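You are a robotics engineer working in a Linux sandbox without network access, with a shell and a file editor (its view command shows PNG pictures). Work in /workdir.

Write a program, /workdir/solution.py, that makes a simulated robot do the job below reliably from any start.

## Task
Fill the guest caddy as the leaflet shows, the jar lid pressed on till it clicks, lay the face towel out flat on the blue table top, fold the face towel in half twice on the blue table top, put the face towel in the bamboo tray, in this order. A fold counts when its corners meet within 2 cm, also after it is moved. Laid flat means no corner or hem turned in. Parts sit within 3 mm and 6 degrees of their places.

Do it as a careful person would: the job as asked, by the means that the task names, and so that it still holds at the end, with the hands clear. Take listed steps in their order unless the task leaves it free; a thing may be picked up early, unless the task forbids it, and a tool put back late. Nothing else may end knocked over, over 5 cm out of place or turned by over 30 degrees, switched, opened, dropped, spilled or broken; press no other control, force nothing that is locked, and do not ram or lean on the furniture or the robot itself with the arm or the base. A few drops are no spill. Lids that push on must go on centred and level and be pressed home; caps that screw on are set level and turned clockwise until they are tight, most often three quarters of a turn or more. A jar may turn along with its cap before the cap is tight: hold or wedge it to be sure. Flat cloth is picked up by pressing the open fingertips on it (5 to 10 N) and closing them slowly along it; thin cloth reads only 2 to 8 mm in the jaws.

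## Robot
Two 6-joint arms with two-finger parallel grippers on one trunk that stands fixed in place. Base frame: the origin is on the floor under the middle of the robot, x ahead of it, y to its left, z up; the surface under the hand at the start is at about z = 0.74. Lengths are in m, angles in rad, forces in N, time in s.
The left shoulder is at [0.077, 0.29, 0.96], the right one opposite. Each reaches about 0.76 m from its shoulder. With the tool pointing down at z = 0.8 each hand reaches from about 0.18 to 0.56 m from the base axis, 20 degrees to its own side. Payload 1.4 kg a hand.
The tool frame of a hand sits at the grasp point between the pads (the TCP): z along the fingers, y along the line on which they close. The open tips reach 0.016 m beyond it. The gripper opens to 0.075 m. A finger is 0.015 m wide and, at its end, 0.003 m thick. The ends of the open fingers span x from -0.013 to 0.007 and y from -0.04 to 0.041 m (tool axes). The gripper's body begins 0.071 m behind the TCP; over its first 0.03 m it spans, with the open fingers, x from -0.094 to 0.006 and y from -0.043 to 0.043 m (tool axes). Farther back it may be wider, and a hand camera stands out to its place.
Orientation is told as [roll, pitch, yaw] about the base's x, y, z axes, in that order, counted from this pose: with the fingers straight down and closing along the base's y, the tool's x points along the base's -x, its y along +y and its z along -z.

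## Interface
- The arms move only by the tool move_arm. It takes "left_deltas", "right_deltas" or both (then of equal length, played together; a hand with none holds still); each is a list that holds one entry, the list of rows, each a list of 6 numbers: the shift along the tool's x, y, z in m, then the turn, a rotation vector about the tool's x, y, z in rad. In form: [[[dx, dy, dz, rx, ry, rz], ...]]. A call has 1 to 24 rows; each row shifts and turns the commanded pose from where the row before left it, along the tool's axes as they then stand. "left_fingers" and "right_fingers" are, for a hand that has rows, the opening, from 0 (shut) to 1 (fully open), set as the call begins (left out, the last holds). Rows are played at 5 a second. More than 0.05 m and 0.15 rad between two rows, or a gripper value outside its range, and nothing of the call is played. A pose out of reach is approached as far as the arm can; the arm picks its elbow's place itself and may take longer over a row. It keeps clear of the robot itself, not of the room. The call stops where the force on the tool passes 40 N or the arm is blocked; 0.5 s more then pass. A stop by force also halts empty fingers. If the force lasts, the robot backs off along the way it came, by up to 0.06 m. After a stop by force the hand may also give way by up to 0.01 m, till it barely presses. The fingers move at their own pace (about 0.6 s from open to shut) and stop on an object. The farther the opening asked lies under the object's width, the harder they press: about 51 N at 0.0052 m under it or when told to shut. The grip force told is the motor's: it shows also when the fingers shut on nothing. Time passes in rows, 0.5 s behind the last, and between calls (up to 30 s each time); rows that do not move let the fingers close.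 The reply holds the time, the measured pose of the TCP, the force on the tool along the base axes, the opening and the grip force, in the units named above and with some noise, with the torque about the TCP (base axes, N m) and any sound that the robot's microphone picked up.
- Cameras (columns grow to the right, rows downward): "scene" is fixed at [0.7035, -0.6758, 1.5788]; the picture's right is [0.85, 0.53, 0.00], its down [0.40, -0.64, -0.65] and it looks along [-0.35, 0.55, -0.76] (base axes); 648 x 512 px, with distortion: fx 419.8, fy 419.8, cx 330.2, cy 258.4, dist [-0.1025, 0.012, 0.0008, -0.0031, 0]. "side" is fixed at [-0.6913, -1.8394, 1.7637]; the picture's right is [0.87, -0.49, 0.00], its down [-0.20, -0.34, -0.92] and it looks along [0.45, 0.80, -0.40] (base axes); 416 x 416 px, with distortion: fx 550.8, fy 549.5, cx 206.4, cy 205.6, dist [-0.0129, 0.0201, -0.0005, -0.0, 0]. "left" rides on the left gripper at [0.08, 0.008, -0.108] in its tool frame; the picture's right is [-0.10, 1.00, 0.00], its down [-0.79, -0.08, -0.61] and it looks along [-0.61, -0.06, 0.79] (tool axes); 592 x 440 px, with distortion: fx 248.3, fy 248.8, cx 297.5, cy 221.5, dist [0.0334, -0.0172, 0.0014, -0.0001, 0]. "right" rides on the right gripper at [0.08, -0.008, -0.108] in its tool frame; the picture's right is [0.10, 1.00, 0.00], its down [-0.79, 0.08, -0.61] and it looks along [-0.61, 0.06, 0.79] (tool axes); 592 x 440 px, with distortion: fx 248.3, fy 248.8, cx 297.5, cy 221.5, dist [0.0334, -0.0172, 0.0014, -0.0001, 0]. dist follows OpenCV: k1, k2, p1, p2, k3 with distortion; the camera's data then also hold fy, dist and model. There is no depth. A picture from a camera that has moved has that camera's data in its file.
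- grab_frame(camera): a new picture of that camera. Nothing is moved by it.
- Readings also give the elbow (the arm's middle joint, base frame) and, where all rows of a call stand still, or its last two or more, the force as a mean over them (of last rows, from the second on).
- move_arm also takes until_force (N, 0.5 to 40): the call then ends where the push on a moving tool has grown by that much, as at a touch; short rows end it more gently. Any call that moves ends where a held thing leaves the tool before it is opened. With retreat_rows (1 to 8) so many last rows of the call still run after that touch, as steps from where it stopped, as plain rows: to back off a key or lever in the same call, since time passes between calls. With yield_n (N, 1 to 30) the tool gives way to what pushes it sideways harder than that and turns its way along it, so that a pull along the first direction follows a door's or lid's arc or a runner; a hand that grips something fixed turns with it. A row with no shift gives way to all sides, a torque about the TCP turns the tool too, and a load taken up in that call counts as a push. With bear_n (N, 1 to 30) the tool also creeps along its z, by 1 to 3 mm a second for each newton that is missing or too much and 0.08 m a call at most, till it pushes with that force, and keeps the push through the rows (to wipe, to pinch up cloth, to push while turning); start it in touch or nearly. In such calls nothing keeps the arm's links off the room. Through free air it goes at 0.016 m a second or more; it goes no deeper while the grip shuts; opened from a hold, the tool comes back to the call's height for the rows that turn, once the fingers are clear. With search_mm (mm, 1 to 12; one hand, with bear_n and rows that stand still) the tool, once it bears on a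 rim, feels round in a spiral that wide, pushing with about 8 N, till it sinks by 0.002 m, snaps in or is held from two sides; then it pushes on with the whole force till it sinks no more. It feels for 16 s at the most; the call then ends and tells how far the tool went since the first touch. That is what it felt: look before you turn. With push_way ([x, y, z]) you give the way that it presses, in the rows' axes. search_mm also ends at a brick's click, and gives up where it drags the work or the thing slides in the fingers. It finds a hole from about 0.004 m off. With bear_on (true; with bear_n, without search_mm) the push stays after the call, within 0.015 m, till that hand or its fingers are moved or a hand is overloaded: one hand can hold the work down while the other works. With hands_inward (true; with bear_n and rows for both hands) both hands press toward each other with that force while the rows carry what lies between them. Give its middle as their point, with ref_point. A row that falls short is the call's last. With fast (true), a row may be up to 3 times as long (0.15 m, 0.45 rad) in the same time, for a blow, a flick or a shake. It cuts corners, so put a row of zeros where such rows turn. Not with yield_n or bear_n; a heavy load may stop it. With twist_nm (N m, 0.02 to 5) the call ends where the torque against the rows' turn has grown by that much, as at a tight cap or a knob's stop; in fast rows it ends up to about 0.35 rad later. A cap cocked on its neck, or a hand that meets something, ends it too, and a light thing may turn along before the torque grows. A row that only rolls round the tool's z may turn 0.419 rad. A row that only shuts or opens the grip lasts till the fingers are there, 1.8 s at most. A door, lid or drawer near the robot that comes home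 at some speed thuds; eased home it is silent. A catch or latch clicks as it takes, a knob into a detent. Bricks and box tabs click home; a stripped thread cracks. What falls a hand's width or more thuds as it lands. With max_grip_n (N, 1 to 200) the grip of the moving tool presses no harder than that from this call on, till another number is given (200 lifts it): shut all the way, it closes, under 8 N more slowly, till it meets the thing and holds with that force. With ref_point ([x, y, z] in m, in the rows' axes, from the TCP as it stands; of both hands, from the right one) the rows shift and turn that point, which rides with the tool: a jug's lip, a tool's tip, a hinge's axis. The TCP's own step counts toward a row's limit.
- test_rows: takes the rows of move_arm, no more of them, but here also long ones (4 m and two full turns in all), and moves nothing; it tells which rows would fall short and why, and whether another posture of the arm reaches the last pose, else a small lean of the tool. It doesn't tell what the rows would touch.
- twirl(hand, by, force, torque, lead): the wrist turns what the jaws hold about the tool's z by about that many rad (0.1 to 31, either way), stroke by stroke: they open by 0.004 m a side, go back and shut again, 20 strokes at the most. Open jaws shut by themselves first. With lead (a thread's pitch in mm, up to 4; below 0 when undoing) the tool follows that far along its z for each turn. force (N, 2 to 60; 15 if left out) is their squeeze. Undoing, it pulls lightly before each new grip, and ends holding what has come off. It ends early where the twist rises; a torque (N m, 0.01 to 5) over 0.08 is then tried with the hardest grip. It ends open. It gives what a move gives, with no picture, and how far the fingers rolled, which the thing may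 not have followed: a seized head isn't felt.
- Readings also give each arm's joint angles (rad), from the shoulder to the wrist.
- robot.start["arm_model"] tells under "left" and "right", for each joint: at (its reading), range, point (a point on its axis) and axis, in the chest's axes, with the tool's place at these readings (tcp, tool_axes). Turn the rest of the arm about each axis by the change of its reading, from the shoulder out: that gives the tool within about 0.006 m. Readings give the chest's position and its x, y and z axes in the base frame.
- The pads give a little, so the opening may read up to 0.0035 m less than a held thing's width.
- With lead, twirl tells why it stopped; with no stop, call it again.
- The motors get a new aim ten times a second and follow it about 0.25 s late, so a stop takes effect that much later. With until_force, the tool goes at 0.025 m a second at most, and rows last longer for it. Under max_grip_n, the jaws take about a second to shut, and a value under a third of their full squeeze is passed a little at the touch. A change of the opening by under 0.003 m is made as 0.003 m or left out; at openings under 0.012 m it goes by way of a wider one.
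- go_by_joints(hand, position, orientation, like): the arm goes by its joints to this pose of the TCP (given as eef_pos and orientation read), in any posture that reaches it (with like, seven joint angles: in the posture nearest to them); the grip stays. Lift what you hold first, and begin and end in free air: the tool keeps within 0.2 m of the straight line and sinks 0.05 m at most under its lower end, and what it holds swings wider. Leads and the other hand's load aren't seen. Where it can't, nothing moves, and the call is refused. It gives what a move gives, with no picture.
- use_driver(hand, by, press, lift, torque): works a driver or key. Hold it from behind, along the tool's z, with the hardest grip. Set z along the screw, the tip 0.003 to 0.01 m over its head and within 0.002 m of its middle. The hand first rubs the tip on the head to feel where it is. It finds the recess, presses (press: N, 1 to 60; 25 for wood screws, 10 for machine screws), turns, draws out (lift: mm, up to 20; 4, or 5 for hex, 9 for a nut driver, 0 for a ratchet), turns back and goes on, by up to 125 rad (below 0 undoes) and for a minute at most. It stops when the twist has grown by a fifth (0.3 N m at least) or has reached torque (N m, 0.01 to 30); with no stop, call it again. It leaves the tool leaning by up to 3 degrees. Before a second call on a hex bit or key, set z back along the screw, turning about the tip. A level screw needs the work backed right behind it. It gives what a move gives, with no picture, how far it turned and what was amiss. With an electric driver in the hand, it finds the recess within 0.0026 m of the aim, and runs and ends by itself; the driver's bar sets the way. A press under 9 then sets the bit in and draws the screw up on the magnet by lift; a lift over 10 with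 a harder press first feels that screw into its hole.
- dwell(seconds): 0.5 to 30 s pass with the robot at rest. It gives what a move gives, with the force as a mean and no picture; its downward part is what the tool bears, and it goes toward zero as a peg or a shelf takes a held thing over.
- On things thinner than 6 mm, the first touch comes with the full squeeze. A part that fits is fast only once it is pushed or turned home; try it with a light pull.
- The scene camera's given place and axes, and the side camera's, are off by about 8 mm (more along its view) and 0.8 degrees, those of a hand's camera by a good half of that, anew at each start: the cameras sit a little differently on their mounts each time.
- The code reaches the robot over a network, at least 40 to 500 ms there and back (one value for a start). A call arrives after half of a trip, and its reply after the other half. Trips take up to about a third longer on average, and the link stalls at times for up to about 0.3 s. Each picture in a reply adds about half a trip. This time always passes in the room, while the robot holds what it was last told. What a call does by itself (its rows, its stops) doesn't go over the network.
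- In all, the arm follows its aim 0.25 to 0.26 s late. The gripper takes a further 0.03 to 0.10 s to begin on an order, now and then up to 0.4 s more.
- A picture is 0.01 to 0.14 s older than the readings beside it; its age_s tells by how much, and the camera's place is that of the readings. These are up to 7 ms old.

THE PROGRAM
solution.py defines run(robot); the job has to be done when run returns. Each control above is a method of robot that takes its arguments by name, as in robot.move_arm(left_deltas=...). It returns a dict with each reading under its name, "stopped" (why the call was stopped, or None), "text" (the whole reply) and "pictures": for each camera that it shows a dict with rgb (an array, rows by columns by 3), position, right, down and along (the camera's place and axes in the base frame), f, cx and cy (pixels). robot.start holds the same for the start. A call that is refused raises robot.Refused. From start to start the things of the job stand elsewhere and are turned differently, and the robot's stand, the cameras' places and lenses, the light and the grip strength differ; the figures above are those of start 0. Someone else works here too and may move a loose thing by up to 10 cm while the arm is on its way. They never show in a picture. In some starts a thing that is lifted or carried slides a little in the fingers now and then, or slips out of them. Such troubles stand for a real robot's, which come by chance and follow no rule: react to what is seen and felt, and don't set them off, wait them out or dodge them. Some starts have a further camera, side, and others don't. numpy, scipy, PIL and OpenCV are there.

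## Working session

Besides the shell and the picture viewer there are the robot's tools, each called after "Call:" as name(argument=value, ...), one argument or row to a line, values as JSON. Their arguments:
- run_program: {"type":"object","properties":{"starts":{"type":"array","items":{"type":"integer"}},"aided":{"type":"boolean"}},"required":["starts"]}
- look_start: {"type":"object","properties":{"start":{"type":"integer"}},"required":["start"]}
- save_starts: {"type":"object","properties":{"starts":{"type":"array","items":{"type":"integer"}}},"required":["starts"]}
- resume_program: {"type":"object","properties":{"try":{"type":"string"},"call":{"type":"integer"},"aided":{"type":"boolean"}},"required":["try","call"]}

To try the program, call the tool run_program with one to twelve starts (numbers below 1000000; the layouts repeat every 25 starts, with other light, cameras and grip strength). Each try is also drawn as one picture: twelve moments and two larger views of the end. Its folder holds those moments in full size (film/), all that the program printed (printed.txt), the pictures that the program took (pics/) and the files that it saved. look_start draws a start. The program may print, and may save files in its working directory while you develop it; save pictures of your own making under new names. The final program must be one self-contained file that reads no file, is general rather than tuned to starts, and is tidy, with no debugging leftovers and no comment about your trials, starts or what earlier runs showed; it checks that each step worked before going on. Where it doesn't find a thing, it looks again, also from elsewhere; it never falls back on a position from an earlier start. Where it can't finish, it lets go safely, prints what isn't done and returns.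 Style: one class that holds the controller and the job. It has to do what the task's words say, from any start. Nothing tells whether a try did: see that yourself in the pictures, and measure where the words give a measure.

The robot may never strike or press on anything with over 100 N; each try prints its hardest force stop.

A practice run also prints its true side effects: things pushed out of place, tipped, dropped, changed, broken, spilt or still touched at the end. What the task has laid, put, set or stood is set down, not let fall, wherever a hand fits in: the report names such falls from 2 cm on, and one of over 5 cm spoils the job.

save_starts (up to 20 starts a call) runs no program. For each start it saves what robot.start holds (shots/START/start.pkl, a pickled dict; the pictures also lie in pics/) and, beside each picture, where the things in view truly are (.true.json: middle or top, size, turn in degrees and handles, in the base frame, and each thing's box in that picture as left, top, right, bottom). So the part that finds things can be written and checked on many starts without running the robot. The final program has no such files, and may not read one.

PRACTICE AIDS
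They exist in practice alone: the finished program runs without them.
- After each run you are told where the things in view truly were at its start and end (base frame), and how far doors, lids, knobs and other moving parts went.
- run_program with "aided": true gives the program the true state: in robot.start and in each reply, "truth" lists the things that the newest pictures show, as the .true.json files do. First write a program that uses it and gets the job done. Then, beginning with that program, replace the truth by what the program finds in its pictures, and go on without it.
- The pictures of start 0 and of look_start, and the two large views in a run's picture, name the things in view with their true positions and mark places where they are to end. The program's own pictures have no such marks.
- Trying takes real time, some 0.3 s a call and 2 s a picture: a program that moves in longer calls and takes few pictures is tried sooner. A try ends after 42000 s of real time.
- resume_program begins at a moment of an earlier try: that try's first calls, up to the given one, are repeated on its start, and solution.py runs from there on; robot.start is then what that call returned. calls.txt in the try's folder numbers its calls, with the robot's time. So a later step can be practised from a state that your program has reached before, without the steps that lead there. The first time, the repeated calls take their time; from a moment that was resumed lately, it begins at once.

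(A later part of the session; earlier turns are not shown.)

```bash
cd /workdir && python - <<'E'
import sys; sys.path.insert(0,'dev')
from ed import edit
edit('src/57_plan.py',
("""                self.move({hand: [self.lifted(hand, (p + [0.0, SIDE[hand] * 0.03, 0.02], axes), 0.0)]
                           for hand in HANDS for p, axes in [self.pose(hand)]}, step=0.015)
""","""                self.move({hand: [self.lifted(hand, (p + [0.0, SIDE[hand] * aside, 0.0], axes), 0.87)
                                  for aside in (0.0, 0.03)]
                           for hand in HANDS for p, axes in [self.pose(hand)]}, step=0.015)
"""))
E
cat src/60_find.py src/65_parts.py
```

```text
    # ------------------------------------------------------------------------ finding things

    def survey(self, hands, shift=0.0):
        """Pictures from the hands' lookouts, or from beside them."""
        views = []
        for lookouts in zip(*(LOOKOUTS[hand] for hand in hands)):
            self.travel({hand: self.lifted(hand, (at([x + 0.4 * shift, y - SIDE[hand] * shift], 0.99),
                                                  tool_axes(yaw + 4 * shift, pitch)), 0.0)
                         for hand, (x, y, yaw, pitch) in zip(hands, lookouts)},
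                        None if self.held else OPENING)
            views += [self.look(hand) for hand in hands]
        for view in views:
            self.place_camera(view)
        return views

    def see_room(self, views):
        """Finds the table's front edge and the leaflet."""
        table, _ = plan_map(views, [colour_mask(view, ["table"]) for view in views], TABLE)
        white, _ = plan_map(views, [colour_mask(view, ["white"]) for view in views], TABLE)
        beyond, _ = plan_map(views, [view.light < -0.45 for view in views], TABLE)
        ahead = PLAN[..., 0] - self.things["caddy"].p[0]
        front = straight_edge(beyond * (ahead < -0.1), table)
        leaflet = straight_edge(table * (ahead > 0.0), white)
        if front is not None:
            self.table_front = front[:, 0].max()
        if leaflet is not None:
            self.leaflet = leaflet_solid(leaflet, table)

    def level(self, name, xy, tilt=0.0):
        """The height of what a part at this place rests on."""
        seat, caddy = self.seat(name), solid_of("caddy", self.things["caddy"])
        if (not tilt and norm(xy[:2] - seat.p[:2]) < 0.007
                and set(HOLDS[name].bed) <= {"caddy", *self.seated}):
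            return seat.p[2]
        return TABLE + 2 * caddy.half[2] * (gaps(at(xy, TABLE + 0.01)[None], [caddy])[0] < 0)

    def appearance(self, view, name, z):
        """The shape that a part shows as it stands at a level, and the mask of what hides it."""
        if z != self.seat(name).p[2]:
            return name, self.covered(view, name)
        return "sunken " * (name != "lid") + name, self.covered(view, name, *HOLDS[name].bed)

    def see_part(self, views, name, near=None):
        """Finds a part, anywhere or near a place; tells if it did.  After a mishap it may lie on
        its side."""
        def allowed(x, y):
            point = np.array([[x, y, TABLE + 0.01]])
            return (self.near_edge() < x < self.things["caddy"].p[0] + 0.2 and -0.3 < y < 0.68
                    and gaps(point, self.solids(*SHAPES)).min() > 0.0
                    and (near is None or norm(point[0, :2] - near[:2]) < 0.16))

        def seeds(view, z, tilt):
            if z == seat.p[2]:
                return [(*seat.p[:2], yaw_of(seat.axes))]
            return [seed for seed in blob_seeds(view, name, self.covered(view, name), allowed, z, tilt)
                    if z == TABLE or self.level(name, np.array(seed)) > TABLE]

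        def best_near(view, poses, z, tilt):
            looks, hidden = self.appearance(view, name, z)
            return locate(view, looks, poses, hidden, z, tilt)

        best, seat = Record(score=0.55), self.seat(name)
        stances = [(z, 0.0) for z in (TABLE, TABLE + SHAPES["caddy"].size[2], seat.p[2])]
        for z, tilt in stances + FALLEN * (self.had_mishap and name in TOPPLES):
            found = []
            for view in views:
                thing = best_near(view, seeds(view, z, tilt), z, tilt)
                if (thing and thing.score > 0.4 and all(norm(thing.p - other.p) > 0.01 for other in found)
                        and (0.0 < tilt < 1.5 or self.level(name, thing.seed, tilt) == z)):
                    found.append(thing)
            for thing in found:
                again = [best_near(view, [thing.seed], z, tilt) for view in views]
                scores = [a.score if norm(a.p - thing.p) < 0.02 else 0.0 for a in again if a]
                thing.score = np.mean(sorted(scores)[-2:]) - 0.03 * bool(tilt)
                if thing.score > best.score:
                    best = self.things[name] = thing
        return best.score > 0.55

    def fit_standing(self, view, name, tilt=0.004, height=0.0007):
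        """The fit of a part whose tilt and height are so uncertain."""
        thing, turn = self.things[name], 0.1 if SHAPES[name].period else 1e-4
        spread = np.diag([tilt, tilt, turn, 0.004, 0.004, height]) ** 2
        looks, hidden = self.appearance(view, name, thing.p[2])
        return fit_closely(view, looks, thing.p, thing.axes, spread, hidden)

    def fit_part(self, view, name, least=0.4):
        """Sharpens a part's place by its outline in a near view; tells if it fits.  After a mishap
        it may ride on an edge."""
        thing = self.things[name]
        if lies(name, thing):
            return self.fit_fallen(view, name, least)
        fit = self.fit_standing(view, name)
        if fit.share < 0.6 and self.had_mishap:
            leaning = self.fit_standing(view, name, 0.2, 0.004)
            if leaning.share > 0.7 and tilt_of(leaning.axes) > 0.1:
                self.things[name] = as_fitted(name, leaning)
                return True
        if fit.share > least:
            self.things[name] = Record(p=at(fit.p, thing.p[2]), axes=yawed(fit.twist[2]) @ thing.axes)
        return fit.share > least

    def fit_fallen(self, view, name, least):
        """Like fit_part; it also finds how far the part leans, and which end is its top."""
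        thing, length = self.things[name], SHAPES[name].size[2]
        flat = thing.p[2] < TABLE + SHAPES[name].size[0] + 0.006 and tilt_of(thing.axes) > 1.47
        if flat:
            thing = posed(name, (*(thing.p + length / 2 * thing.axes[:, 2])[:2], yaw_of(thing.axes)),
                          TABLE, np.pi / 2)
        tilt, height = (0.02, 0.001) if flat else (0.15, 0.004)
        spread = np.diag([tilt, tilt, 0.15, 0.005, 0.005, height]) ** 2
        starts = [(thing.p, thing.axes), (thing.p + length * thing.axes[:, 2], thing.axes * [-1, 1, -1])]
        fit = max((fit_closely(view, name, *start, spread, self.covered(view, name))
                   for start in starts[:1 + (tilt_of(thing.axes) > 1.3)]), key=lambda fit: fit.count)
        if fit.share > least:
            self.things[name] = as_fitted(name, fit)
        return fit.share > least

    def find(self, names, hands=("left",)):
        """Looks for things from ever new places till all are found, and for other lost parts."""
        for shift in (0.0, 0.05, -0.05):
            views = self.survey(hands, shift)
            yellow, _ = plan_map(views, [colour_mask(view, ["towel"]) for view in views], CLOTH)
            self.cloth = PLAN[::10, ::10][yellow[::10, ::10] > 0.35]
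            if "caddy" in self.things:
                if self.leaflet is None or self.table_front is None:
                    self.see_room(views)
                for name in SEATS:
                    if name not in self.things:
                        self.see_part(views, name)
            if all(name in self.things for name in names):
                return
        raise Trouble("cannot find the " + ", ".join(n for n in names if n not in self.things))

    # ------------------------------------------------------------------------ planning holds

    def seat(self, name):
        """The pose in which a part belongs."""
        caddy, (along, height) = self.things["caddy"], SEATS[name]
        return Record(p=caddy.p + caddy.axes @ [0.0, along, height], axes=caddy.axes)

    def obstacles(self, name, thing, but=()):
        """What the hand has to keep off as it holds a part at a place, cloth included."""
        near = self.cloth[norm(self.cloth - thing.p[:2]) < 0.06]
        bed = HOLDS[name].bed if thing.p[2] > TABLE and not lies(name, thing) else ()
        return self.solids(name, *but, *bed) + [
            solid(at(xy, TABLE), np.eye(3), (0.006, 0.006, 0.025), 0.006) for xy in near]

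    def hold_pose(self, name, thing, grip, yaw, pitch):
        axes, height = tool_axes(yaw, pitch), HOLDS[name].height
        if grip.rights:
            return thing.p + (height + 0.008) * thing.axes[:, 2] - 0.01 * axes[:, 2], axes
        height += 0.01 * max(0.0, np.sin(pitch)) + 0.003 * (name == "soap" and thing.p[2] > TABLE)
        return thing.p + height * thing.axes[:, 2] + grip.aside * axes[:, 1] - axes @ PAD, axes

    def sightline(self, pose, point, solids):
        """The gap beside the left camera's line of sight to a point."""
        line = np.linspace(pose[0] + pose[1] @ self.cameras["left"][0], point, 15)
        return min(gaps(line, solids).min(), gaps(line, [STAND]).min() - 0.015)

    def best_hold(self, name, thing, grip, pitch, taking=False, but=()):
        """How much room the left hand has at best round a part, and its yaw for that."""
        facing, rise = self.bearing("left", thing.p), HOLDS[name].rise
        yaws = facing + np.arange(-2.0, 2.01, 0.2)
        if SHAPES[name].period:
            yaws = yaw_of(thing.axes) + grip.turn + np.array([0.0, np.pi])
        if lies(name, thing):
            yaws = yaw_of(thing.axes) + np.array([grip.turn])
        best, solids = (-1.0, 0.0), self.obstacles(name, thing, but)
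        opening = grip.opening if taking else grip.width + 0.01
        for yaw in sorted(wrap(yaws - facing) + facing, key=lambda y: abs(y - facing / 2)):
            bias = 0.001 * abs(yaw - facing / 2)
            pose = self.hold_pose(name, thing, grip, yaw, pitch)
            room = min(0.01, gaps(HAND_BODY @ pose[1].T + pose[0], [TOP])[0] - 0.003)
            if taking:
                top = thing.p + SHAPES[name].size[2] * thing.axes[:, 2]
                room = min(room, self.sightline(raised(pose, rise), top, solids))
            if room > max(0.0, best[0] + bias):
                best = max(best, (min(room, self.room("left", pose, opening, rise, solids)) - bias, yaw))
        return best

    def plan_hold(self, name, goal, least=0.001, but=()):
        """The grip, and the hand's yaw and pitch at the part and at the goal; None where they
        leave less than the least room.  A part that leans is turned up about the jaws' line."""
        plans, thing, hold = [], self.things[name], HOLDS[name]
        for i, grip in enumerate(hold.righting if lies(name, thing) else hold.grips):
            for pitch in PITCHES:
                take, yaw = self.best_hold(name, thing, grip, pitch, True, but)
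                ahead, _, up = thing.axes[:, 2] @ yawed(yaw)
                put_pitch = pitch + np.arctan2(ahead, up) - tilt_of(goal.axes) * np.cos(grip.turn)
                put, put_yaw = self.best_hold(name, goal, grip, put_pitch) if take > least else (0, 0)
                if put > least:
                    pose = self.hold_pose(name, goal, grip, put_yaw, put_pitch)
                    stretch = max(0.0, 1.1 - reach(self.true_arm("left"), *pose)[0][2])
                    value = min(take, put) + 0.2 * (take + put) - 0.01 * stretch \
                        - 0.006 * max(abs(pitch), abs(put_pitch)) - 0.004 * bool(i)
                    plans.append(Record(grip=grip, yaw=yaw, pitch=pitch, put_yaw=put_yaw,
                                        put_pitch=put_pitch, value=value))
            if any(plan.value > 0.006 for plan in plans):
                break
        return max(plans, key=lambda plan: plan.value, default=None)

    def free_places(self, name):
        """Places on the table where a part may wait, the freest first."""
        caddy, solids = self.things["caddy"], self.solids(*[name] * lies(name, self.things[name]))

        def freedom(xy):
            return min(0.09, gaps(at(xy, TABLE + 0.01)[None], solids).min(),
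                       *norm(self.cloth - xy)) - 0.1 * norm(xy - self.things[name].p[:2])

        places = np.array(list(product(np.arange(max(self.near_edge() + 0.07, 0.28), 0.52, 0.03),
                                       caddy.p[1] + np.arange(-0.3, 0.2, 0.03))))
        return [Record(p=at(xy, TABLE), axes=caddy.axes)
                for xy in sorted(places, key=freedom, reverse=True)[:12]]

    # ------------------------------------------------------------------------ handling parts

    def approach(self, name, goal):
        """Brings the open hand over a part, till a picture from there shows it where it should be.
        Gives the plan for its hold."""
        for _ in range(4):
            if name not in self.things:
                self.find([name])
            plan, before = self.plan_hold(name, goal), self.things[name]
            if plan is None:
                raise Trouble(f"no room to take the {name}")
            pose = self.hold_pose(name, before, plan.grip, plan.yaw, plan.pitch)
            self.travel({"left": raised(pose, HOLDS[name].rise)}, plan.grip.opening)
            view = self.look("left")
            if not self.fit_part(view, name, 0.6):
                if not self.see_part([view], name, before.p):
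                    del self.things[name]
                    continue
                self.fit_part(view, name)
            thing = self.things[name]
            if lies(name, thing) != lies(name, before):
                break
            turn = wrap(yaw_of(thing.axes) - yaw_of(before.axes), np.pi)
            turn *= bool(SHAPES[name].period or lies(name, thing))
            if (norm(thing.p - before.p) < 0.008
                    and max(abs(turn), norm(thing.axes[:, 2] - before.axes[:, 2])) < 0.2):
                plan.yaw += turn
                return plan
        raise Trouble(f"the {name} is not as it seemed")

    def pick(self, name, goal):
        """Takes a part up in a hold that also suits its goal."""
        hand, hold, plan = "left", HOLDS[name], self.approach(name, goal)
        pose = self.hold_pose(name, self.things[name], plan.grip, plan.yaw, plan.pitch)
        stop = self.go(hand, raised(pose, hold.rise - 0.005), raised(pose, 0.001), step=0.015)
        self.settle(hand, pose, 0.002)
        aimed_at, view = self.things[name], self.look(hand)
        seen = self.fit_part(view, name) or self.see_part([view], name, aimed_at.p)
        if stop or not seen or norm(self.things[name].p - aimed_at.p) > 0.012:
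            raise Trouble(stop or f"the {name} is not between the fingers")
        (p, axes), thing = self.pose(hand), self.things[name]
        self.grip({hand: 0.0}, max_grip_n=hold.force)
        # The jaws square the part to themselves and draw it to their middle.
        held = axes.T @ yawed(wrap(yaw_of(axes) - plan.grip.turn - yaw_of(thing.axes), np.pi)) @ thing.axes
        held = rot(np.cross(held[:, 2], unit(held[:, 2] * [1, 0, 1]))) @ held
        middle = (thing.p + hold.height * thing.axes[:, 2] - p) @ axes * [1, 0, 1]
        self.held[name] = Record(hand=hand, plan=plan, axes=held,
                                 p=middle - [0.0, plan.grip.aside, 0.0] - hold.height * held[:, 2])
        lift = 0.016 + hold.depth * (thing.p[2] > TABLE)
        stop = self.has(name) and self.go(hand, raised(pose, lift), step=0.008)
        if stop or not self.has(name):
            raise Trouble(stop or f"missed the {name}")

    def has(self, name):
        """Whether the jaws stand as wide as the part that they are meant to hold."""
        width = self.held[name].plan.grip.width
        return abs(self.reading["left_opening"] - width + 0.001) < min(0.005, 0.55 * width)

    def see_held(self, view, name):
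        """Finds where the part sits in the fingers, in which it may have slid or swung."""
        held, turn = self.held[name], np.kron(np.eye(2), view.tool)
        p, axes = view.tcp + view.tool @ held.p, view.tool @ held.axes
        hidden, rocks = self.covered(view, *SEATS), 0.01 + abs(held.plan.grip.aside)
        firm, slid = (
            fit_closely(view, name, p, axes, turn @ np.diag(spread) ** 2 @ turn.T, hidden, shifts)
            for spread, shifts in (([rocks, 0.015, 0.02, 0.002, 0.0007, 0.003], (0.0, 0.004, -0.004)),
                                   ([rocks, 0.1, 0.02, 0.006, 0.0007, 0.006], (0.0, 0.007, -0.007, 0.014))))
        clearly = slid.share > firm.share + 0.08 + 6 * norm(slid.p - firm.p)
        fit = slid if clearly and slid.count > firm.count else firm
        if fit.share < 0.4 or not self.has(name):
            raise Trouble(f"the {name} is not where it was in the fingers")
        held.p, held.axes = (fit.p - view.tcp) @ view.tool, view.tool.T @ fit.axes

    def carry_pose(self, name, goal):
        """The pose of the hand that has the held part at the goal."""
        held = self.held[name]
        axes = goal.axes @ held.axes.T
        turn = wrap(held.plan.put_yaw - yaw_of(axes))
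        if SHAPES[name].period:
            turn = np.pi * round(turn / np.pi)
        axes = yawed(turn) @ axes
        return goal.p - axes @ held.p, axes

    def release(self, name):
        """Opens the left hand's fingers a little and lifts them clear."""
        opening = np.clip(self.reading["left_opening"] + 0.011, 0.018, OPENING)
        self.grip({"left": opening})
        if self.reading["left_opening"] < opening - 0.005:
            raise Trouble(f"the fingers have no room to let go of the {name}")
        del self.held[name]
        pose, rise = self.pose("left"), HOLDS[name].rise
        self.go("left", raised(pose, rise - 0.02), self.lifted("left", pose, pose[0][2] + rise), step=0.015)

    def set_down(self, name, place):
        """Stands the held part on the table."""
        self.travel({"left": raised(self.carry_pose(name, place), 0.02)})
        with suppress(Trouble):
            self.see_held(self.look("left"), name)
        if self.go("left", self.carry_pose(name, place), step=0.006, press=4.0, rest=1):
            raise Trouble(f"could not set the {name} down")
        self.go("left", self.pose("left"))
        self.things[name] = place
        self.release(name)

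    def set_aside(self, name, least, lying=False):
        """Stands or lays a part at a free place, if there is that much room; tells if it did.
        It is laid across the arm's reach, as which the hand can stand it up best."""
        for place, way in product(self.free_places(name)[::2], (1.75, -1.75)[:1 + lying]):
            if lying:
                place = posed(name, (*place.p[:2], self.bearing("left", place.p) + way), TABLE, np.pi / 2)
            if self.plan_hold(name, place, least):
                self.pick(name, place)
                self.set_down(name, place)
                return True
        return False

    def make_room(self, name, least):
        """Sets aside a part that keeps the hand from this one, or else this one itself; tells
        if it did."""
        loose = [other for other in SEATS if other in self.things and other not in self.seated]
        loose.sort(key=lambda other: norm(self.things[other].p - self.things[name].p))
        goal = self.free_places(name)[0] if lies(name, self.things[name]) else self.seat(name)
        hindering = [other for other in loose[1:4] if self.plan_hold(name, goal, least, [other])]
        for other in hindering + loose[:3]:
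            if self.shifted.count(other) < 2 and self.set_aside(other, least):
                self.shifted.append(other)
                return True
        return False

    def stand_up(self, name):
        """Has a good look at a part that seems to have fallen over, and stands it up again; or
        else makes that easier."""
        self.travel({"left": self.vantage("left", self.things[name].p + circle(0.08, 0.0))}, OPENING)
        view = self.look("left")
        if not (self.see_part([view], name, self.things[name].p) and self.fit_part(view, name)):
            del self.things[name]
        elif lies(name, self.things[name]) and not (
                self.set_aside(name, 0.002) or self.set_aside(name, 0.001, lying=True)
                or self.make_room(name, 0.001)):
            raise Trouble(f"no room to stand the {name} up")

    def insert(self, name):
        """Lines the held part up just over its seat and lowers it; anew where it does not go home."""
        hand, depth = "left", HOLDS[name].depth
        for nudge in NUDGES:
            just_seen = False
            for _ in range(3):
                goal = raised(self.carry_pose(name, self.seat(name)), depth + 0.016)
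                self.travel({hand: goal})
                view = self.look(hand)
                self.see_held(view, name)
                if not just_seen and "caddy" not in view.landmarks:
                    around = self.things["caddy"].p + circle(0.13, 0.0)
                    self.travel({hand: self.vantage(hand, around)})
                    just_seen = "caddy" in self.look(hand).landmarks
                elif norm(self.carry_pose(name, self.seat(name))[0] - goal[0]) < depth + 0.024:
                    break
            else:
                raise Trouble("the caddy does not stay in sight")
            for over in (0.009, 0.004):
                p, axes = self.carry_pose(name, self.seat(name))
                pose = p + at(axes[:2, :2] @ nudge, 0.0), axes
                self.go(hand, raised(pose, depth + over), step=0.005, rest=1)
                if over > 0.005:
                    self.see_held(self.look(hand), name)
            self.settle(hand, raised(pose, depth + over), 0.001, 5)
            if self.goes_home(name, pose):
                return self.release(name)
            self.go(hand, raised(pose, depth + 0.012), step=0.008)
        raise Trouble(f"the {name} does not go into its seat")

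    def goes_home(self, name, pose):
        """Lowers the part; the lid has to click and the others to sink in.  The soap has no walls
        to guide it, so it is lined up just clear of the dish's floor."""
        hand, self.heard = "left", []
        if name == "soap":
            pose = raised(pose, 0.003)
            self.go(hand, pose, step=0.004, rest=1)
            self.settle(hand, pose, 0.001, 8)
            return norm((self.pose(hand)[0] - pose[0]) * [1, 1, 0.5]) < 0.0014
        self.go(hand, pose, step=0.005, press=3.0, rest=1)
        sunk = self.pose(hand)[0][2] < pose[0][2] + (0.004 if name == "lid" else 0.0028)
        for force in (12.0, 18.0, 24.0, 30.0):
            if name == "lid" and sunk and "snap" not in "".join(self.heard):
                self.go(hand, self.pose(hand), press=force, rest=1)
        self.go(hand, self.pose(hand))
        clicked = "snap" in "".join(self.heard)
        if name == "lid" and sunk and not clicked:
            raise Trouble("the lid does not click")
        return sunk or clicked

    def check_seated(self, name):
        """Looks at the part that was just let go; from farther off too, where it does not show."""
        for again in (False, True):
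            self.things[name] = self.seat(name)
            if again:
                self.travel({"left": self.vantage("left", self.seat(name).p + circle(0.06, 0.0))})
            view = self.look("left")
            self.things[name] = self.seat(name)
            if self.fit_part(view, name):
                break
        else:
            del self.things[name]
            raise Trouble(f"the {name} is not in its seat")
        thing, seat = self.things[name], self.seat(name)
        askew = norm(thing.p - seat.p) > (0.0025 if name == "soap" else 0.006)
        if SHAPES[name].period:
            askew |= abs(wrap(yaw_of(thing.axes) - yaw_of(seat.axes), np.pi)) > 0.08
            askew |= tilt_of(self.fit_standing(view, name, 0.1, 0.004).axes) > 0.11
        askew |= tilt_of(thing.axes) > 0.1
        if askew:
            raise Trouble(f"the {name} is not right in its seat")
        self.seated.append(name)

    def free_hand(self):
        """After a mishap: sets down what the left hand still has, and lifts the hand clear."""
        for name in list(self.held):
            self.grip({"left": 0.0}, max_grip_n=HOLDS[name].force)
            plan = self.held[name].plan
            for place in self.free_places(name) * self.has(name):
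                room, plan.put_yaw = self.best_hold(name, place, plan.grip, plan.put_pitch)
                if room > 0.003:
                    self.go("left", raised(self.pose("left"), HOLDS[name].depth + 0.006), step=0.008)
                    return self.set_down(name, place)
            del self.things[name]
            self.release(name)
        if self.pose("left")[0][2] < 0.85:
            self.go("left", self.lifted("left", self.pose("left"), 0.86), step=0.015)

    def seat_part(self, name):
        self.shifted = []
        for attempt in range(12):
            try:
                self.free_hand()
                if name not in self.things:
                    self.find([name])
                least = ROOMY if attempt < 2 else 0.001
                if lies(name, self.things[name]):
                    self.stand_up(name)
                elif self.plan_hold(name, self.seat(name), least) or not self.make_room(name, least):
                    self.pick(name, self.seat(name))
                    self.insert(name)
                    return self.check_seated(name)
            except Trouble as trouble:
                self.had_mishap = True
                print("Caddy:", trouble)
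        raise Trouble(f"the {name} is not in its seat")
```

```bash
cd /workdir; cat src/20_shapes.py; grep -vE 'settle' runs/081_start822/log.txt | cut -c1-200 | tail -42
```

```text
# ---------------------------------------------------------------------------- the things

# Colours as log(red / green) and log(blue / green), counted from the table's, with their spread.
COLOURS = {
    "table": (0.0, 0.0, 0.075, 0.075), "white": (0.125, -0.16, 0.09, 0.11),
    "wood": (0.3, -0.53, 0.17, 0.24), "towel": (0.32, -1.15, 0.25, 0.33),
    "pink": (0.45, -0.04, 0.19, 0.16), "purple": (0.35, 0.32, 0.21, 0.28),
    "teal": (-0.65, -0.07, 0.42, 0.18), "dark teal": (-1.05, -0.04, 0.35, 0.25),
    "green": (-0.28, -0.54, 0.22, 0.27),
}


def shape(colours, bodies, size, lines=(), period=None):
    """A thing as convex bodies (their corners), with edges that are bright on their left side.

    size is half its length along x and y, and its height; period is the least turn that
    leaves it looking the same, or None for a round thing.
    """
    edges = [resampled(line, 0.004) for line in lines] or [(np.empty((0, 3)), np.empty((0, 3)))]
    return Record(colours=colours, bodies=[np.vstack(body) for body in bodies], period=period,
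                  size=np.array(size), sunk=-1.0, edges=np.vstack([e[0] for e in edges]),
                  ways=np.vstack([e[1] for e in edges]))


# Where each part belongs: along the caddy's y, and the height of its foot over the table.
SEATS = {"dish": (-0.0315, 0.008), "soap": (-0.0315, 0.024), "jar": (0.0335, 0.008),
         "lid": (0.0335, 0.0545), "bottle": (-0.0945, 0.008), "mug": (0.0935, 0.008)}
RECESSES = {"dish": (0.0367, 0.0267, 0.0005), "jar": (0.0226,) * 3, "bottle": (0.0167,) * 3,
            "mug": (0.0247,) * 3}
SHAPES = {
    "caddy": shape(["wood"], [[ring(0.048, 0.13, 0.0, z, 4) for z in (0.0, 0.022)]],
                   (0.048, 0.13, 0.022), period=2 * np.pi,
                   lines=[ring(0.048, 0.13, 0.0, 0.022, 4)]
                   + [ring(*size, 0.0205)[::-1] + [0, SEATS[part][0], 0]
                      for part, size in RECESSES.items()]),
    "tray": shape(["wood"], [[ring(0.105, 0.105, 0.011, z) for z in (0.0, 0.022)]],
                  (0.105, 0.105, 0.022), period=np.pi / 2,
                  lines=[ring(0.105, 0.105, 0.011, 0.022), ring(0.1, 0.1, 0.007, 0.022)[::-1]]),
    "dish": shape(["white"], [[ring(0.0359, 0.0259, 0.003, z, 16) for z in (0.001, 0.0253)]],
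                  (0.036, 0.026, 0.026), period=np.pi),
    "soap": shape(["pink"], [[ring(0.0279 - d, 0.0184 - d, 0.0065 - d, z, 16) for d, z in
                              ((0.003, 0.0), (0.0, 0.004), (0.0, 0.018), (0.003, 0.022))]],
                  (0.028, 0.0185, 0.022), period=np.pi),
    "jar": shape(["white"], [[circle(0.0218, 0.001), circle(0.0218, 0.043)],
                             [circle(0.0194, 0.043), circle(0.0194, 0.0535)]],
                 (0.022, 0.022, 0.054)),
    "lid": shape(["purple"], [[circle(0.0227, 0.0), circle(0.0227, 0.013), circle(0.0212, 0.0145)]],
                 (0.023, 0.023, 0.015)),
    "bottle": shape(["green", "white"],
                    [[circle(0.0152, 0.0), circle(0.0158, 0.02), circle(0.0158, 0.066),
                      circle(0.01, 0.072)], [circle(0.0098, 0.07), circle(0.0098, 0.0885)]],
                    (0.016, 0.016, 0.089)),
    "mug": shape(["teal", "dark teal"], [[circle(0.0239, 0.0), circle(0.0268, 0.085)]],
                 (0.027, 0.027, 0.085)),
}


def hold(name, height, depth, grips, bed=("caddy",), force=25.0):
    """How a part is held: the height of the fingers' lowest corner over its foot, how deep it
    goes into its seat, and what the fingers may come near to there.  Each grip is a width, a turn
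    of the hand from the part's x, and how far the fingers are beside the part's middle."""
    grips = [Record(width=width, turn=turn, aside=aside, opening=min(width + 0.024, OPENING),
                    rights=False) for width, turn, aside in grips]
    righting = [Record(width=grips[0].width, turn=turn, aside=0.0, opening=grips[0].width + 0.017,
                       rights=True) for turn in (np.pi, 0.0)]
    return Record(height=height, depth=depth, bed=bed, force=force, grips=grips, righting=righting,
                  rise=SHAPES[name].size[2] - height + 0.03)


HOLDS = {"dish": hold("dish", 0.017, 0.014, [(0.052, 0.0, 0.0)] + [
             (0.004, turn, side * aside) for turn, aside in ((0.0, 0.024), (np.pi / 2, 0.034))
             for side in (1, -1)], force=35.0),
         "soap": hold("soap", 0.011, 0.01, [(0.037, 0.0, 0.0), (0.056, np.pi / 2, 0.0)],
                      ("caddy", "dish")),
         "jar": hold("jar", 0.028, 0.014, [(0.044, 0.0, 0.0)]),
         "lid": hold("lid", 0.004, 0.008, [(0.046, 0.0, 0.0)], ("jar",), 45.0),
         "bottle": hold("bottle", 0.042, 0.014, [(0.032, 0.0, 0.0)]),
         "mug": hold("mug", 0.064, 0.014, [(0.053, 0.0, 0.0)])}
# What still shows of a part that has sunk into its seat.
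SHAPES.update({"sunken " + name: Record(**{**vars(SHAPES[name]), "sunk": part.depth, "bodies": [
    np.maximum(body, [-1.0, -1.0, part.depth]) for body in SHAPES[name].bodies]})
    for name, part in HOLDS.items() if name != "lid"})
TOPPLES = ("jar", "bottle", "mug")
# How these may lie after a fall, on the table, on the caddy or in a recess: level and tilt.
FALLEN = [(TABLE, np.pi / 2), (TABLE + 0.022, np.pi / 2), (TABLE + 0.012, 1.1), (TABLE + 0.012, 0.55)]
ROOMY = 0.004   # a gap beside the hand that its errors seldom use up
# Where a part is tried in turn, beside where its seat seems to be, in the hand's x and y.
NUDGES = 0.0015 * np.array([(0, 0), (0, 0), (1, 0), (-1, 0), (0, 1), (0, -1)])

# The open finger on the side of +y as its camera sees it: up the back, over the tip, down the pad.
FINGER_LINE = np.array([
    [0.006, 0.0523, -0.0289], [0.006, 0.0478, -0.0189], [0.006, 0.0444, -0.0089],
    [0.006, 0.0428, 0.0011], [0.007, 0.0401, 0.0111], [0.0072, 0.0375, 0.0111],
    [-0.007, 0.0375, 0.0111], [-0.0146, 0.0375, 0.0031], [-0.0275, 0.0376, -0.0149]])


def posed(name, pose, z, tilt=0.0):
    """A thing that rests on the level z, with its middle over the pose's x and y."""
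    (radius, _, length), axes = SHAPES[name].size, tilted(pose[2], tilt)
    foot = at(pose, z + (radius - 0.0007) * np.sin(tilt)) - at(axes[:, 2], 0.0) * length / 2
    return Record(p=foot, axes=axes)


def lies(name, thing):
    return name in TOPPLES and tilt_of(thing.axes) > 0.25


def as_fitted(name, fit):
    """A thing at the pose of a fit; the x of a round one goes the way that it leans."""
    round_axes = tilted(heading(fit.axes[:, 2]), tilt_of(fit.axes))
    return Record(p=fit.p, axes=fit.axes if SHAPES[name].period else round_axes)


def on_table(x, y):
    return 0.12 < x < 0.85 and -0.8 < y < 0.7
[243 352] see_part soap NOT FOUND
[243 352] TROUBLE in approach the soap is not as it seemed
[244 352] SCENE [('mug', [509.0, 397.0, 782.0], 0), ('jar', [466.0, 227.0, 767.0], 0), ('dish', [581.0, 160.0, 761.0], 0), ('bottle', [409.0, -54.0, 784.0], 0), ('soap', [433.0, 292.0, 758.0], 90), ('
[253 366] see_part soap 0.72 z0.740
[253 366] find ['caddy none', 'tray [1.0, 0.8, 0.0] 0.1deg', 'dish [-1.1, -1.1, 0.0] 0.0deg', 'jar [0.6, -0.4, 0.0]', 'lid [0.5, -0.1, 0.0]', 'bottle [2.9, -5.5, 0.0]', 'mug [2.8, 0.7, 0.0]', 'soap [5
[253 366] plan_hold soap 0 {'yaw': 0.339, 'pitch': 0.7, 'put_yaw': 0.0, 'put_pitch': 0.7, 'value': 0.007}
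[255 370] fit_part soap [5.1, -0.2, 0.0] 21.4deg share 0.31 n 32 tilt 0 ['caddy']
[255 370] see_part soap 0.61 z0.740
[255 370] fit_part soap [3.2, 7.7, 0.0] 1.0deg share 0.51 n 53 tilt 0 ['caddy']
[255 370] plan_hold soap 0 {'yaw': -0.018, 'pitch': 0.3, 'put_yaw': 0.0, 'put_pitch': 0.3, 'value': 0.012}
[257 372] fit_part soap [3.2, 7.7, 0.0] 1.0deg share 0.25 n 26 tilt 0 ['caddy']
[257 372] see_part soap NOT FOUND
[265 385] see_part soap 0.72 z0.740
[265 385] find ['caddy none', 'tray [1.0, 0.7, 0.0] 0.1deg', 'dish [-1.0, -1.1, 0.0] 0.0deg', 'jar [0.6, -0.4, 0.0]', 'lid [0.5, -0.1, 0.0]', 'bottle [2.9, -5.5, 0.0]', 'mug [2.8, 0.7, 0.0]', 'soap [7
[265 385] plan_hold soap 0 {'yaw': 0.339, 'pitch': 0.6, 'put_yaw': 0.0, 'put_pitch': 0.6, 'value': 0.008}
[267 388] fit_part soap [7.2, 1.1, 0.0] 21.4deg share 0.27 n 28 tilt 0 ['caddy']
[267 388] see_part soap 0.63 z0.740
[267 388] fit_part soap [0.7, 3.0, 0.0] 11.2deg share 0.28 n 29 tilt 0 ['caddy']
[269 390] fit_part soap [0.7, 3.0, 0.0] 11.2deg share 0.42 n 43 tilt 0 ['caddy']
[269 390] see_part soap 0.61 z0.740
[269 390] TROUBLE in pick the soap is not between the fingers
[270 390] SCENE [('mug', [509.0, 397.0, 782.0], 0), ('jar', [466.0, 227.0, 767.0], 0), ('dish', [581.0, 160.0, 761.0], 0), ('bottle', [409.0, -54.0, 784.0], 0), ('soap', [433.0, 292.0, 758.0], 90), ('
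[271 392] plan_hold soap 0 {'yaw': 0.0, 'pitch': 0.3, 'put_yaw': 0.0, 'put_pitch': 0.3, 'value': 0.007}
[273 394] fit_part soap [61.1, 7.4, 0.0] 2.0deg share 0.16 n 16 tilt 0 ['caddy']
[273 394] see_part soap 0.59 z0.740
[273 394] fit_part soap [5.8, -0.7, 0.0] -4.1deg share 0.42 n 44 tilt 0 ['caddy']
[273 394] plan_hold soap 0 {'yaw': -0.107, 'pitch': 0.6, 'put_yaw': 0.0, 'put_pitch': 0.6, 'value': 0.01}
[275 396] fit_part soap [5.8, -0.7, 0.0] -4.1deg share 0.25 n 26 tilt 0 ['caddy']
[275 396] see_part soap NOT FOUND
[283 410] see_part soap 0.72 z0.740
[283 410] find ['caddy none', 'tray [1.0, 0.7, 0.0] 0.1deg', 'dish [-1.0, -0.8, 0.0] -0.0deg', 'jar [0.6, -0.4, 0.0]', 'lid [0.5, -0.1, 0.0]', 'bottle [2.9, -5.5, 0.0]', 'mug [2.8, 0.7, 0.0]', 'soap [
[283 410] plan_hold soap 0 {'yaw': 0.286, 'pitch': 0.7, 'put_yaw': 0.0, 'put_pitch': 0.7, 'value': 0.007}
[285 413] fit_part soap [4.6, -1.7, 0.0] 18.4deg share 0.33 n 34 tilt 0 ['caddy']
[285 413] see_part soap 0.63 z0.740
[285 413] fit_part soap [35.8, 9.3, 0.0] 10.5deg share 0.50 n 52 tilt 0 ['caddy']
[285 413] plan_hold soap 0 {'yaw': 0.147, 'pitch': 0.3, 'put_yaw': 0.0, 'put_pitch': 0.3, 'value': 0.006}
[287 415] fit_part soap [35.8, 9.3, 0.0] 10.5deg share 0.21 n 22 tilt 0 ['caddy']
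[287 415] see_part soap 0.55 z0.740
[287 415] fit_part soap [13.4, 7.3, 0.0] 0.8deg share 0.50 n 52 tilt 0 ['caddy']
[287 415] TROUBLE in approach the soap is not as it seemed
[289 418] END [[564, -47, 743], [557, -204, 743], [560, -257, 744], [383, -108, 749]] open 0.33 near [157, 53, 53, 191] wide 231 [74.9, 74.9] []
[289 418] PARTS ['dish [1.0, 1.5, 0.0] yaw 0 tilt 0', 'soap [-147.0, 133.5, -24.0] yaw -2 tilt 90', 'jar [-114.0, 3.5, -8.0] yaw 8 tilt 0', 'lid [-221.0, 71.5, -54.5] yaw 71 tilt 0', 'bottle [-171.0, 
```

```bash
cd /workdir; grep -vE 'settle' runs/081_start822/log.txt | cut -c1-200 | awk -F'[][ ]' '$2>=28 && $2<=75' | head -50; grep -l "tilt 90\|, 90)" runs/0[3-8]*/log.txt | wc -l; grep -ho "('\(soap\|dish\|lid\)', \[[^]]*\], [1-9][0-9]\+)" runs/0[3-8]*/log.txt | sort | uniq -c | sort -rn | head -30; grep -c PARTS runs/0[3-8]*/log.txt | grep -v ':0' | wc -l
```

```text
[28 42] goes_home dish True
[29 44] grip [(0.0622, 0.1)]
[31 45] fit_part dish [-0.9, -0.4, 0.0] 0.2deg share 1.00 n 105 tilt 0 ['caddy']
[31 45] check_seated DONE dish T [1.0, 1.5, 0.0] yaw 0 tilt 0 est [0.3, 0.7, 0.0] caddy [-0.2, 0.3, 0.0] 0.1deg
[32 47] plan_hold soap 0 {'yaw': 0.607, 'pitch': 0.3, 'put_yaw': 0.002, 'put_pitch': 0.3, 'value': 0.005}
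[34 50] fit_part soap [0.6, 0.6, 0.0] 0.4deg share 0.98 n 101 tilt 0 ['caddy']
[36 51] fit_part soap [0.7, 1.2, 0.0] 0.6deg share 0.76 n 81 tilt 0 []
[37 54] grip [(0.0362, 21.7)]
[39 63] STOP stopped in row 6 (left hand): the held thing left the tool; the commanded pose is now the measured one
[39 63] move carry [[445, 299, 860], [574, 159, 860], [574, 159, 820]]
[39 63] TROUBLE in travel stopped in row 6 (left hand): the held thing left the tool; the commanded pose is now the measured one
[40 63] SCENE [('mug', [509.0, 397.0, 782.0], 0), ('jar', [466.0, 227.0, 767.0], 0), ('dish', [581.0, 160.0, 761.0], 0), ('bottle', [409.0, -54.0, 784.0], 0), ('soap', [433.0, 292.0, 758.0], 90), ('li
[41 64] grip [(0.0, 44.1)]
[42 65] grip [(0.018, 0.0)]
[51 79] see_part soap 0.71 z0.740
[51 79] find ['caddy none', 'tray [0.8, 1.0, 0.0] 0.1deg', 'dish [-1.2, -0.7, 0.0] 0.1deg', 'jar [0.6, -0.4, 0.0]', 'lid [0.5, -0.1, 0.0]', 'bottle [2.9, -5.5, 0.0]', 'mug [2.8, 0.7, 0.0]', 'soap [6.4
[51 79] plan_hold soap 0 {'yaw': 0.321, 'pitch': 0.7, 'put_yaw': 0.002, 'put_pitch': 0.7, 'value': 0.006}
[53 82] fit_part soap [6.4, -1.1, 0.0] 20.4deg share 0.34 n 36 tilt 0 ['caddy']
[53 82] see_part soap 0.59 z0.740
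[53 82] fit_part soap [24.6, 7.3, 0.0] 11.7deg share 0.53 n 55 tilt 0 ['caddy']
[53 82] plan_hold soap 0 {'yaw': 0.17, 'pitch': 0.7, 'put_yaw': 0.002, 'put_pitch': 0.7, 'value': 0.008}
[55 84] fit_part soap [24.6, 7.3, 0.0] 11.7deg share 0.42 n 43 tilt 0 ['caddy']
[55 84] see_part soap NOT FOUND
[63 98] see_part soap 0.72 z0.740
[63 98] find ['caddy none', 'tray [1.0, 0.9, 0.0] 0.1deg', 'dish [-1.0, -1.0, 0.0] 0.1deg', 'jar [0.6, -0.4, 0.0]', 'lid [0.5, -0.1, 0.0]', 'bottle [2.9, -5.5, 0.0]', 'mug [2.8, 0.7, 0.0]', 'soap [5.0
[63 98] plan_hold soap 0 {'yaw': 0.339, 'pitch': 0.7, 'put_yaw': 0.002, 'put_pitch': 0.7, 'value': 0.006}
[65 101] fit_part soap [5.0, -1.6, 0.0] 21.4deg share 0.30 n 32 tilt 0 ['caddy']
[65 101] see_part soap 0.60 z0.740
[65 101] fit_part soap [35.0, 9.6, 0.0] 12.5deg share 0.45 n 47 tilt 0 ['caddy']
[65 101] plan_hold soap 0 {'yaw': 0.184, 'pitch': 0.3, 'put_yaw': 0.002, 'put_pitch': 0.3, 'value': 0.006}
[67 103] fit_part soap [35.0, 9.6, 0.0] 12.5deg share 0.22 n 23 tilt 0 ['caddy']
[67 103] see_part soap NOT FOUND
[67 103] TROUBLE in approach the soap is not as it seemed
[68 103] SCENE [('mug', [509.0, 397.0, 782.0], 0), ('jar', [466.0, 227.0, 767.0], 0), ('dish', [581.0, 160.0, 761.0], 0), ('bottle', [409.0, -54.0, 784.0], 0), ('soap', [433.0, 292.0, 758.0], 90), ('l
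7
     11 ('soap', [433.0, 292.0, 758.0], 90)
      7 ('dish', [579.0, 109.0, 768.0], 11)
      6 ('soap', [74.0, 182.0, 57.0], 180)
      3 ('dish', [429.0, 203.0, 768.0], 18)
      2 ('dish', [581.0, 259.0, 768.0], 11)
      2 ('dish', [429.0, 205.0, 768.0], 17)
      1 ('soap', [582.0, 158.0, 780.0], 11)
      1 ('soap', [576.0, 157.0, 782.0], 13)
      1 ('soap', [428.0, 305.0, 780.0], 17)
      1 ('soap', [345.0, 301.0, 786.0], 10)
      1 ('soap', [341.0, 161.0, 751.0], 180)
      1 ('soap', [277.0, 441.0, 965.0], 27)
      1 ('soap', [255.0, 490.0, 966.0], 27)
      1 ('soap', [255.0, 489.0, 964.0], 27)
      1 ('soap', [252.0, 490.0, 967.0], 27)
      1 ('soap', [252.0, 489.0, 964.0], 27)
      1 ('lid', [571.0, 325.0, 837.0], 11)
      1 ('lid', [425.0, 221.0, 827.0], 179)
      1 ('lid', [424.0, 220.0, 825.0], 87)
      1 ('lid', [417.0, 224.0, 825.0], 93)
      1 ('lid', [416.0, 223.0, 839.0], 106)
      1 ('lid', [291.0, 230.0, 1022.0], 117)
      1 ('lid', [273.0, 49.0, 763.0], 90)
      1 ('lid', [266.0, 112.0, 819.0], 139)
      1 ('lid', [264.0, 109.0, 824.0], 141)
      1 ('lid', [261.0, 107.0, 829.0], 143)
      1 ('lid', [259.0, 103.0, 833.0], 145)
      1 ('lid', [255.0, 100.0, 835.0], 146)
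      1 ('lid', [253.0, 101.0, 838.0], 147)
      1 ('dish', [612.0, 258.0, 773.0], 20)
83
```

```bash
cd /workdir; sed -n 95,318p src/30_vision.py
```

```text
def draw_bodies(canvas, view, bodies, p, axes, corner=(0, 0)):
    for body in bodies:
        hull = cv2.convexHull((project(view, body @ axes.T + p) - corner).astype(np.float32))
        cv2.fillConvexPoly(canvas, np.round(hull * 8).astype(np.int32), 1, shift=3)


def hidden_by(view, things, grow=3):
    """Mask of the hand and of the things, each given as (name, place, axes)."""
    canvas = view.own.copy()
    for name, p, axes in things:
        draw_bodies(canvas, view, SHAPES[name].bodies, p, axes)
    return cv2.dilate(canvas, np.ones((2 * grow + 1,) * 2, np.uint8))


def own_colours(view, name, p, axes, hidden):
    """Like colour_mask, for the colours that tell a thing near this pose from its surroundings."""
    canvas = np.zeros_like(hidden)
    draw_bodies(canvas, view, SHAPES[name].bodies, p, axes)
    core = cv2.erode(canvas, np.ones((11, 11), np.uint8))
    near, far = (cv2.dilate(canvas, np.ones((size, size), np.uint8)) for size in (7, 41))
    bins = tuple(np.clip(values / step + 24, 0, 47).astype(int)
                 for values, step in ((view.red, 0.04), (view.blue, 0.05), (view.light, 0.2)))
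    counts = np.zeros((2, 48, 48, 48), np.float32)
    for count, region in zip(counts, (core, far - near)):
        np.add.at(count, tuple(values[region > hidden] for values in bins), 1.0)
    inside, outside = gaussian_filter(counts, (0.0, 0.7, 0.7, 0.7))
    return (inside / (inside + outside + 0.3))[bins]


def overlap(view, name, mask, hidden, p, axes):
    """How well the thing at this pose covers the mask (1 at best), and how much of it shows."""
    pixels = project(view, np.vstack(SHAPES[name].bodies) @ axes.T + p)
    low, high = np.floor(pixels.min(0)).astype(int) - 6, np.ceil(pixels.max(0)).astype(int) + 7
    first, last = np.maximum(low, 0), np.minimum(high, mask.shape[::-1])
    if (last - first < 8).any():
        return -1.0, 0.0
    canvas = np.zeros((last - first)[::-1], np.uint8)
    draw_bodies(canvas, view, SHAPES[name].bodies, p, axes, first)
    window = np.s_[first[1]:last[1], first[0]:last[0]]
    free = 1 - hidden[window]
    inside = (canvas & free).astype(bool)
    around = (cv2.dilate(canvas, np.ones((9, 9), np.uint8)) & free).astype(bool) & ~inside
    area = cv2.contourArea(cv2.convexHull(pixels.astype(np.float32)))
    shown = inside.sum() / max(area, canvas.sum(), 1.0)
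    if shown < 0.3 or around.sum() < 10:
        return -1.0, shown
    return float(mask[window][inside].mean() - mask[window][around].mean()), shown


def locate(view, name, seeds, hidden, z=TABLE, tilt=0.0):
    """The pose near one of the seeds (x, y, yaw) at which the thing fits best."""
    mask = colour_mask(view, SHAPES[name].colours)
    lever = SHAPES[name].size[:2].max()
    moves = np.diag([1.0, 1.0, 1.0 / lever])[:3 if SHAPES[name].period or tilt else 2]

    def score(pose):
        thing = posed(name, pose, z, tilt)
        value, shown = overlap(view, name, mask, hidden, thing.p, thing.axes)
        return value - 0.3 * max(0.0, 0.8 - shown)

    def climb(value, pose, steps):
        for step in steps:
            for _ in range(8):
                tries = [pose + sign * step * move for move in moves for sign in (1, -1)]
                values = [score(other) for other in tries]
                if max(values) <= value:
                    break
                value, pose = max(values), tries[int(np.argmax(values))]
        return value, pose

    found = sorted(((score(seed), seed) for seed in np.array(seeds, float)), key=lambda f: -f[0])
    found = [climb(*f, (0.012, 0.006)) for f in found[:4] if f[0] > -0.9]
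    if not found:
        return None
    value, pose = climb(*max(found, key=lambda f: f[0]), (0.003, 0.0015))
    return Record(**vars(posed(name, pose, z, tilt)), seed=pose, score=value)


def blob_seeds(view, name, hidden, allowed, z=TABLE, tilt=0.0):
    """Poses worth trying for a thing: the thick spots of its colour at allowed places."""
    model = SHAPES[name]
    mask = (colour_mask(view, model.colours[:1]) > 0.5) & (hidden == 0)
    mask = cv2.morphologyEx(mask.astype(np.uint8), cv2.MORPH_OPEN, np.ones((3, 3), np.uint8))
    count, _, stats, middles = cv2.connectedComponentsWithStats(mask)
    pixels = [middles[i] for i in range(1, count) if stats[i, cv2.CC_STAT_AREA] > 25]
    depth = cv2.distanceTransform(mask, cv2.DIST_L2, 3)
    peaks = np.argwhere((depth > 3) & (depth >= cv2.dilate(depth, np.ones((13, 13)))))[:, ::-1]
    pixels += list(peaks[np.unique(peaks // 8, axis=0, return_index=True)[1]])
    if not pixels:
        return []
    yaws = np.arange(0.0, min(model.period or 0.1, np.pi), np.pi / 8)
    if tilt:
        yaws = np.arange(0.0, 2 * np.pi, np.pi / 6)
    places = on_plane(view, pixels, z + model.size[0] * np.sin(tilt) + model.size[2] / 2 * np.cos(tilt))
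    return [(x, y, yaw) for x, y, _ in places if allowed(x, y) for yaw in yaws]


def outline(view, name, p, axes):
    """Points on the thing's outline in this view, with the outward way at each in the picture."""
    bodies = [body @ axes.T + p for body in SHAPES[name].bodies]
    flats = [project(view, body).astype(np.float32) for body in bodies]
    orders = [cv2.convexHull(flat, returnPoints=False).ravel() for flat in flats]
    step = max(0.002, 2.5 * norm(p - view.place) / view.matrix[0, 0])
    points, normals = [], []
    for body, order in zip(bodies, orders):
        where, ways = resampled(body[order], step)
        pixels = project(view, where)
        keep = (where - p) @ axes[:, 2] > SHAPES[name].sunk + 1e-4
        for flat, other in zip(flats, orders):
            if other is not order:
                keep &= [cv2.pointPolygonTest(flat[other], tuple(u), True) < -2 for u in pixels]
        points.append(where[keep])
        normals.append(-turned_left(unit(project(view, where + 1e-4 * ways) - pixels))[keep])
    return np.vstack(points), np.vstack(normals)


def bright_edges(view, name, p, axes):
    """Like outline, for the thing's inner edges; of a recess only the walls that face the view."""
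    points, ways = SHAPES[name].edges @ axes.T + p, SHAPES[name].ways @ axes.T
    outward = np.cross(ways, axes[:, 2])
    sight = view.place - points
    facing = (sight * outward).sum(1) > 0.15 * (sight @ axes[:, 2])
    rim = SHAPES[name].edges[:, 2] > SHAPES[name].size[2] - 1e-4
    points, ways = points[facing | rim], ways[facing | rim]
    return points, turned_left(unit(project(view, points + 1e-4 * ways) - project(view, points)))


def find_edges(view, pixels, normals, span, mask, hidden):
    """How far along each normal the edge lies, and a weight for it.

    With a mask the edge is where that colour ends; without, where the brightness drops.
    """
    steps = np.arange(-span - 3, span + 3.01, 0.5)
    line = pixels[:, None] + steps[:, None] * normals[:, None]
    aside = turned_left(normals)[:, None]
    colours = sum(sample(view.rgb, line + shift * aside) for shift in (-1, 0, 1)) / 3
    drop = (colours[:, 4:-8] + colours[:, 5:-7] - colours[:, 7:-5] - colours[:, 8:-4]) / 2
    if mask is None:
        strength = (drop[..., 0] - 0.3 * drop[..., 2]) / 25
    else:
        share = sample(mask, line)
        ending = np.clip(share[:, :-12] - 0.8 * share[:, 12:], 0, 1)
        strength = ending * norm(drop) / 30 if span <= 3 else share[:, 3:-9] - share[:, 9:-3]
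    steps = steps[6:-6]
    best = np.argmax((strength * (1 - 0.3 * (steps / span) ** 2))[:, 1:-1], 1) + 1
    a, b, c = (strength[np.arange(len(best)), best + i] for i in (-1, 0, 1))
    offsets = steps[best] + 0.5 * np.clip(0.5 * (a - c) / np.minimum(a - 2 * b + c, -1e-9), -1, 1)
    found = pixels + offsets[:, None] * normals
    shown = in_picture(view, found) & (sample(hidden, found, 1) == 0)
    return offsets, np.clip(1.5 * b - 0.15, 0, 1) * shown, shown


def fit_edges(view, edges_at, p, axes, spread, spans, hidden, start=None):
    """Turns and shifts a thing till its edges lie on the picture's.

    edges_at(p, axes, span) lists (points, normals, mask).  spread is the covariance of the turn
    about p and the shift, as known before; start is a nearer pose to begin from.
    """
    prior = np.linalg.inv(spread)
    twist = np.zeros(6) if start is None else \
        np.concatenate([rotvec(start.axes @ axes.T), start.p - p])
    for span in spans:
        here, turned = p + twist[3:], rot(twist[:3]) @ axes
        groups = []
        for points, normals, mask in edges_at(here, turned, span):
            if len(points):
                pixels = project(view, points)
                moved = [np.cross(e, points - here) for e in np.eye(3)] + list(np.eye(3))
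                slope = np.column_stack([
                    ((project(view, points + 1e-5 * m) - pixels) * normals).sum(1) / 1e-5
                    for m in moved])
                groups.append((slope, *find_edges(view, pixels, normals, span, mask, hidden)))
        slope, offsets, weights, shown = (np.concatenate(g) for g in zip(*groups))
        step, noise = np.zeros(6), 0.8 + 0.35 * (span - 2)
        for scale in (1.0, 0.6, 0.4, 0.3, 0.3):
            trust = weights / (1 + ((offsets - slope @ step) / (scale * span)) ** 2) ** 2
            information = prior + slope.T @ (slope * trust[:, None]) / noise ** 2
            step = np.linalg.solve(information,
                                   slope.T @ (trust * offsets) / noise ** 2 - prior @ twist)
        twist = twist + step
    agree = (weights > 0.2) & (np.abs(offsets - slope @ step) < 0.8)
    return Record(p=p + twist[3:], axes=rot(twist[:3]) @ axes, twist=twist,
                  spread=np.linalg.inv(information), count=int(agree.sum()),
                  share=agree.sum() / max(shown.sum(), 1))


def fit_thing(view, name, p, axes, spread, hidden, start=None, mask=None):
    mask = colour_mask(view, SHAPES[name].colours) if mask is None else mask

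    def edges_at(here, turned, span):
        if len(SHAPES[name].edges) and span <= 3:
            return [(*bright_edges(view, name, here, turned), None)]
        return [(*outline(view, name, here, turned), mask)]

    return fit_edges(view, edges_at, p, axes, spread, (7, 4, 3, 2, 2), hidden, start)


def fit_closely(view, name, p, axes, spread, hidden, shifts=(0.0,)):
    """The best fit of a part in a near view, begun at these shifts along the tool's x."""
    fits = []
    for shift in shifts:
        start = Record(p=p + shift * view.tool[:, 0], axes=axes)
        for mask in (None, own_colours(view, name, start.p, axes, hidden)):
            fits.append(fit_thing(view, name, p, axes, spread, hidden, start, mask))
    best = max(fits, key=lambda fit: fit.count)
    fits.append(fit_thing(view, name, p, axes, spread, hidden, best,
                          own_colours(view, name, best.p, best.axes, hidden)))
    return max(fits[::-1], key=lambda fit: fit.count)


def fit_fingers(view, tcp, axes, spread):
    """The pose of the open hand as its own camera sees it."""
    mask = cv2.GaussianBlur(view.dark.astype(np.float32), (0, 0), 0.7)
    fingers = [resampled(line, 0.0012, closed=False)
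               for line in (FINGER_LINE, FINGER_LINE[::-1] * [1, -1, 1])]
    where, ways = (np.vstack(part) for part in zip(*fingers))

    def edges_at(here, turned, span):
        points = where @ turned.T + here
        along = project(view, points + 1e-4 * ways @ turned.T) - project(view, points)
        return [(points, turned_left(unit(along)), mask)]

    return fit_edges(view, edges_at, tcp, axes, spread, (22, 14, 8, 4, 3, 2, 2),
                     np.zeros_like(view.dark))
```

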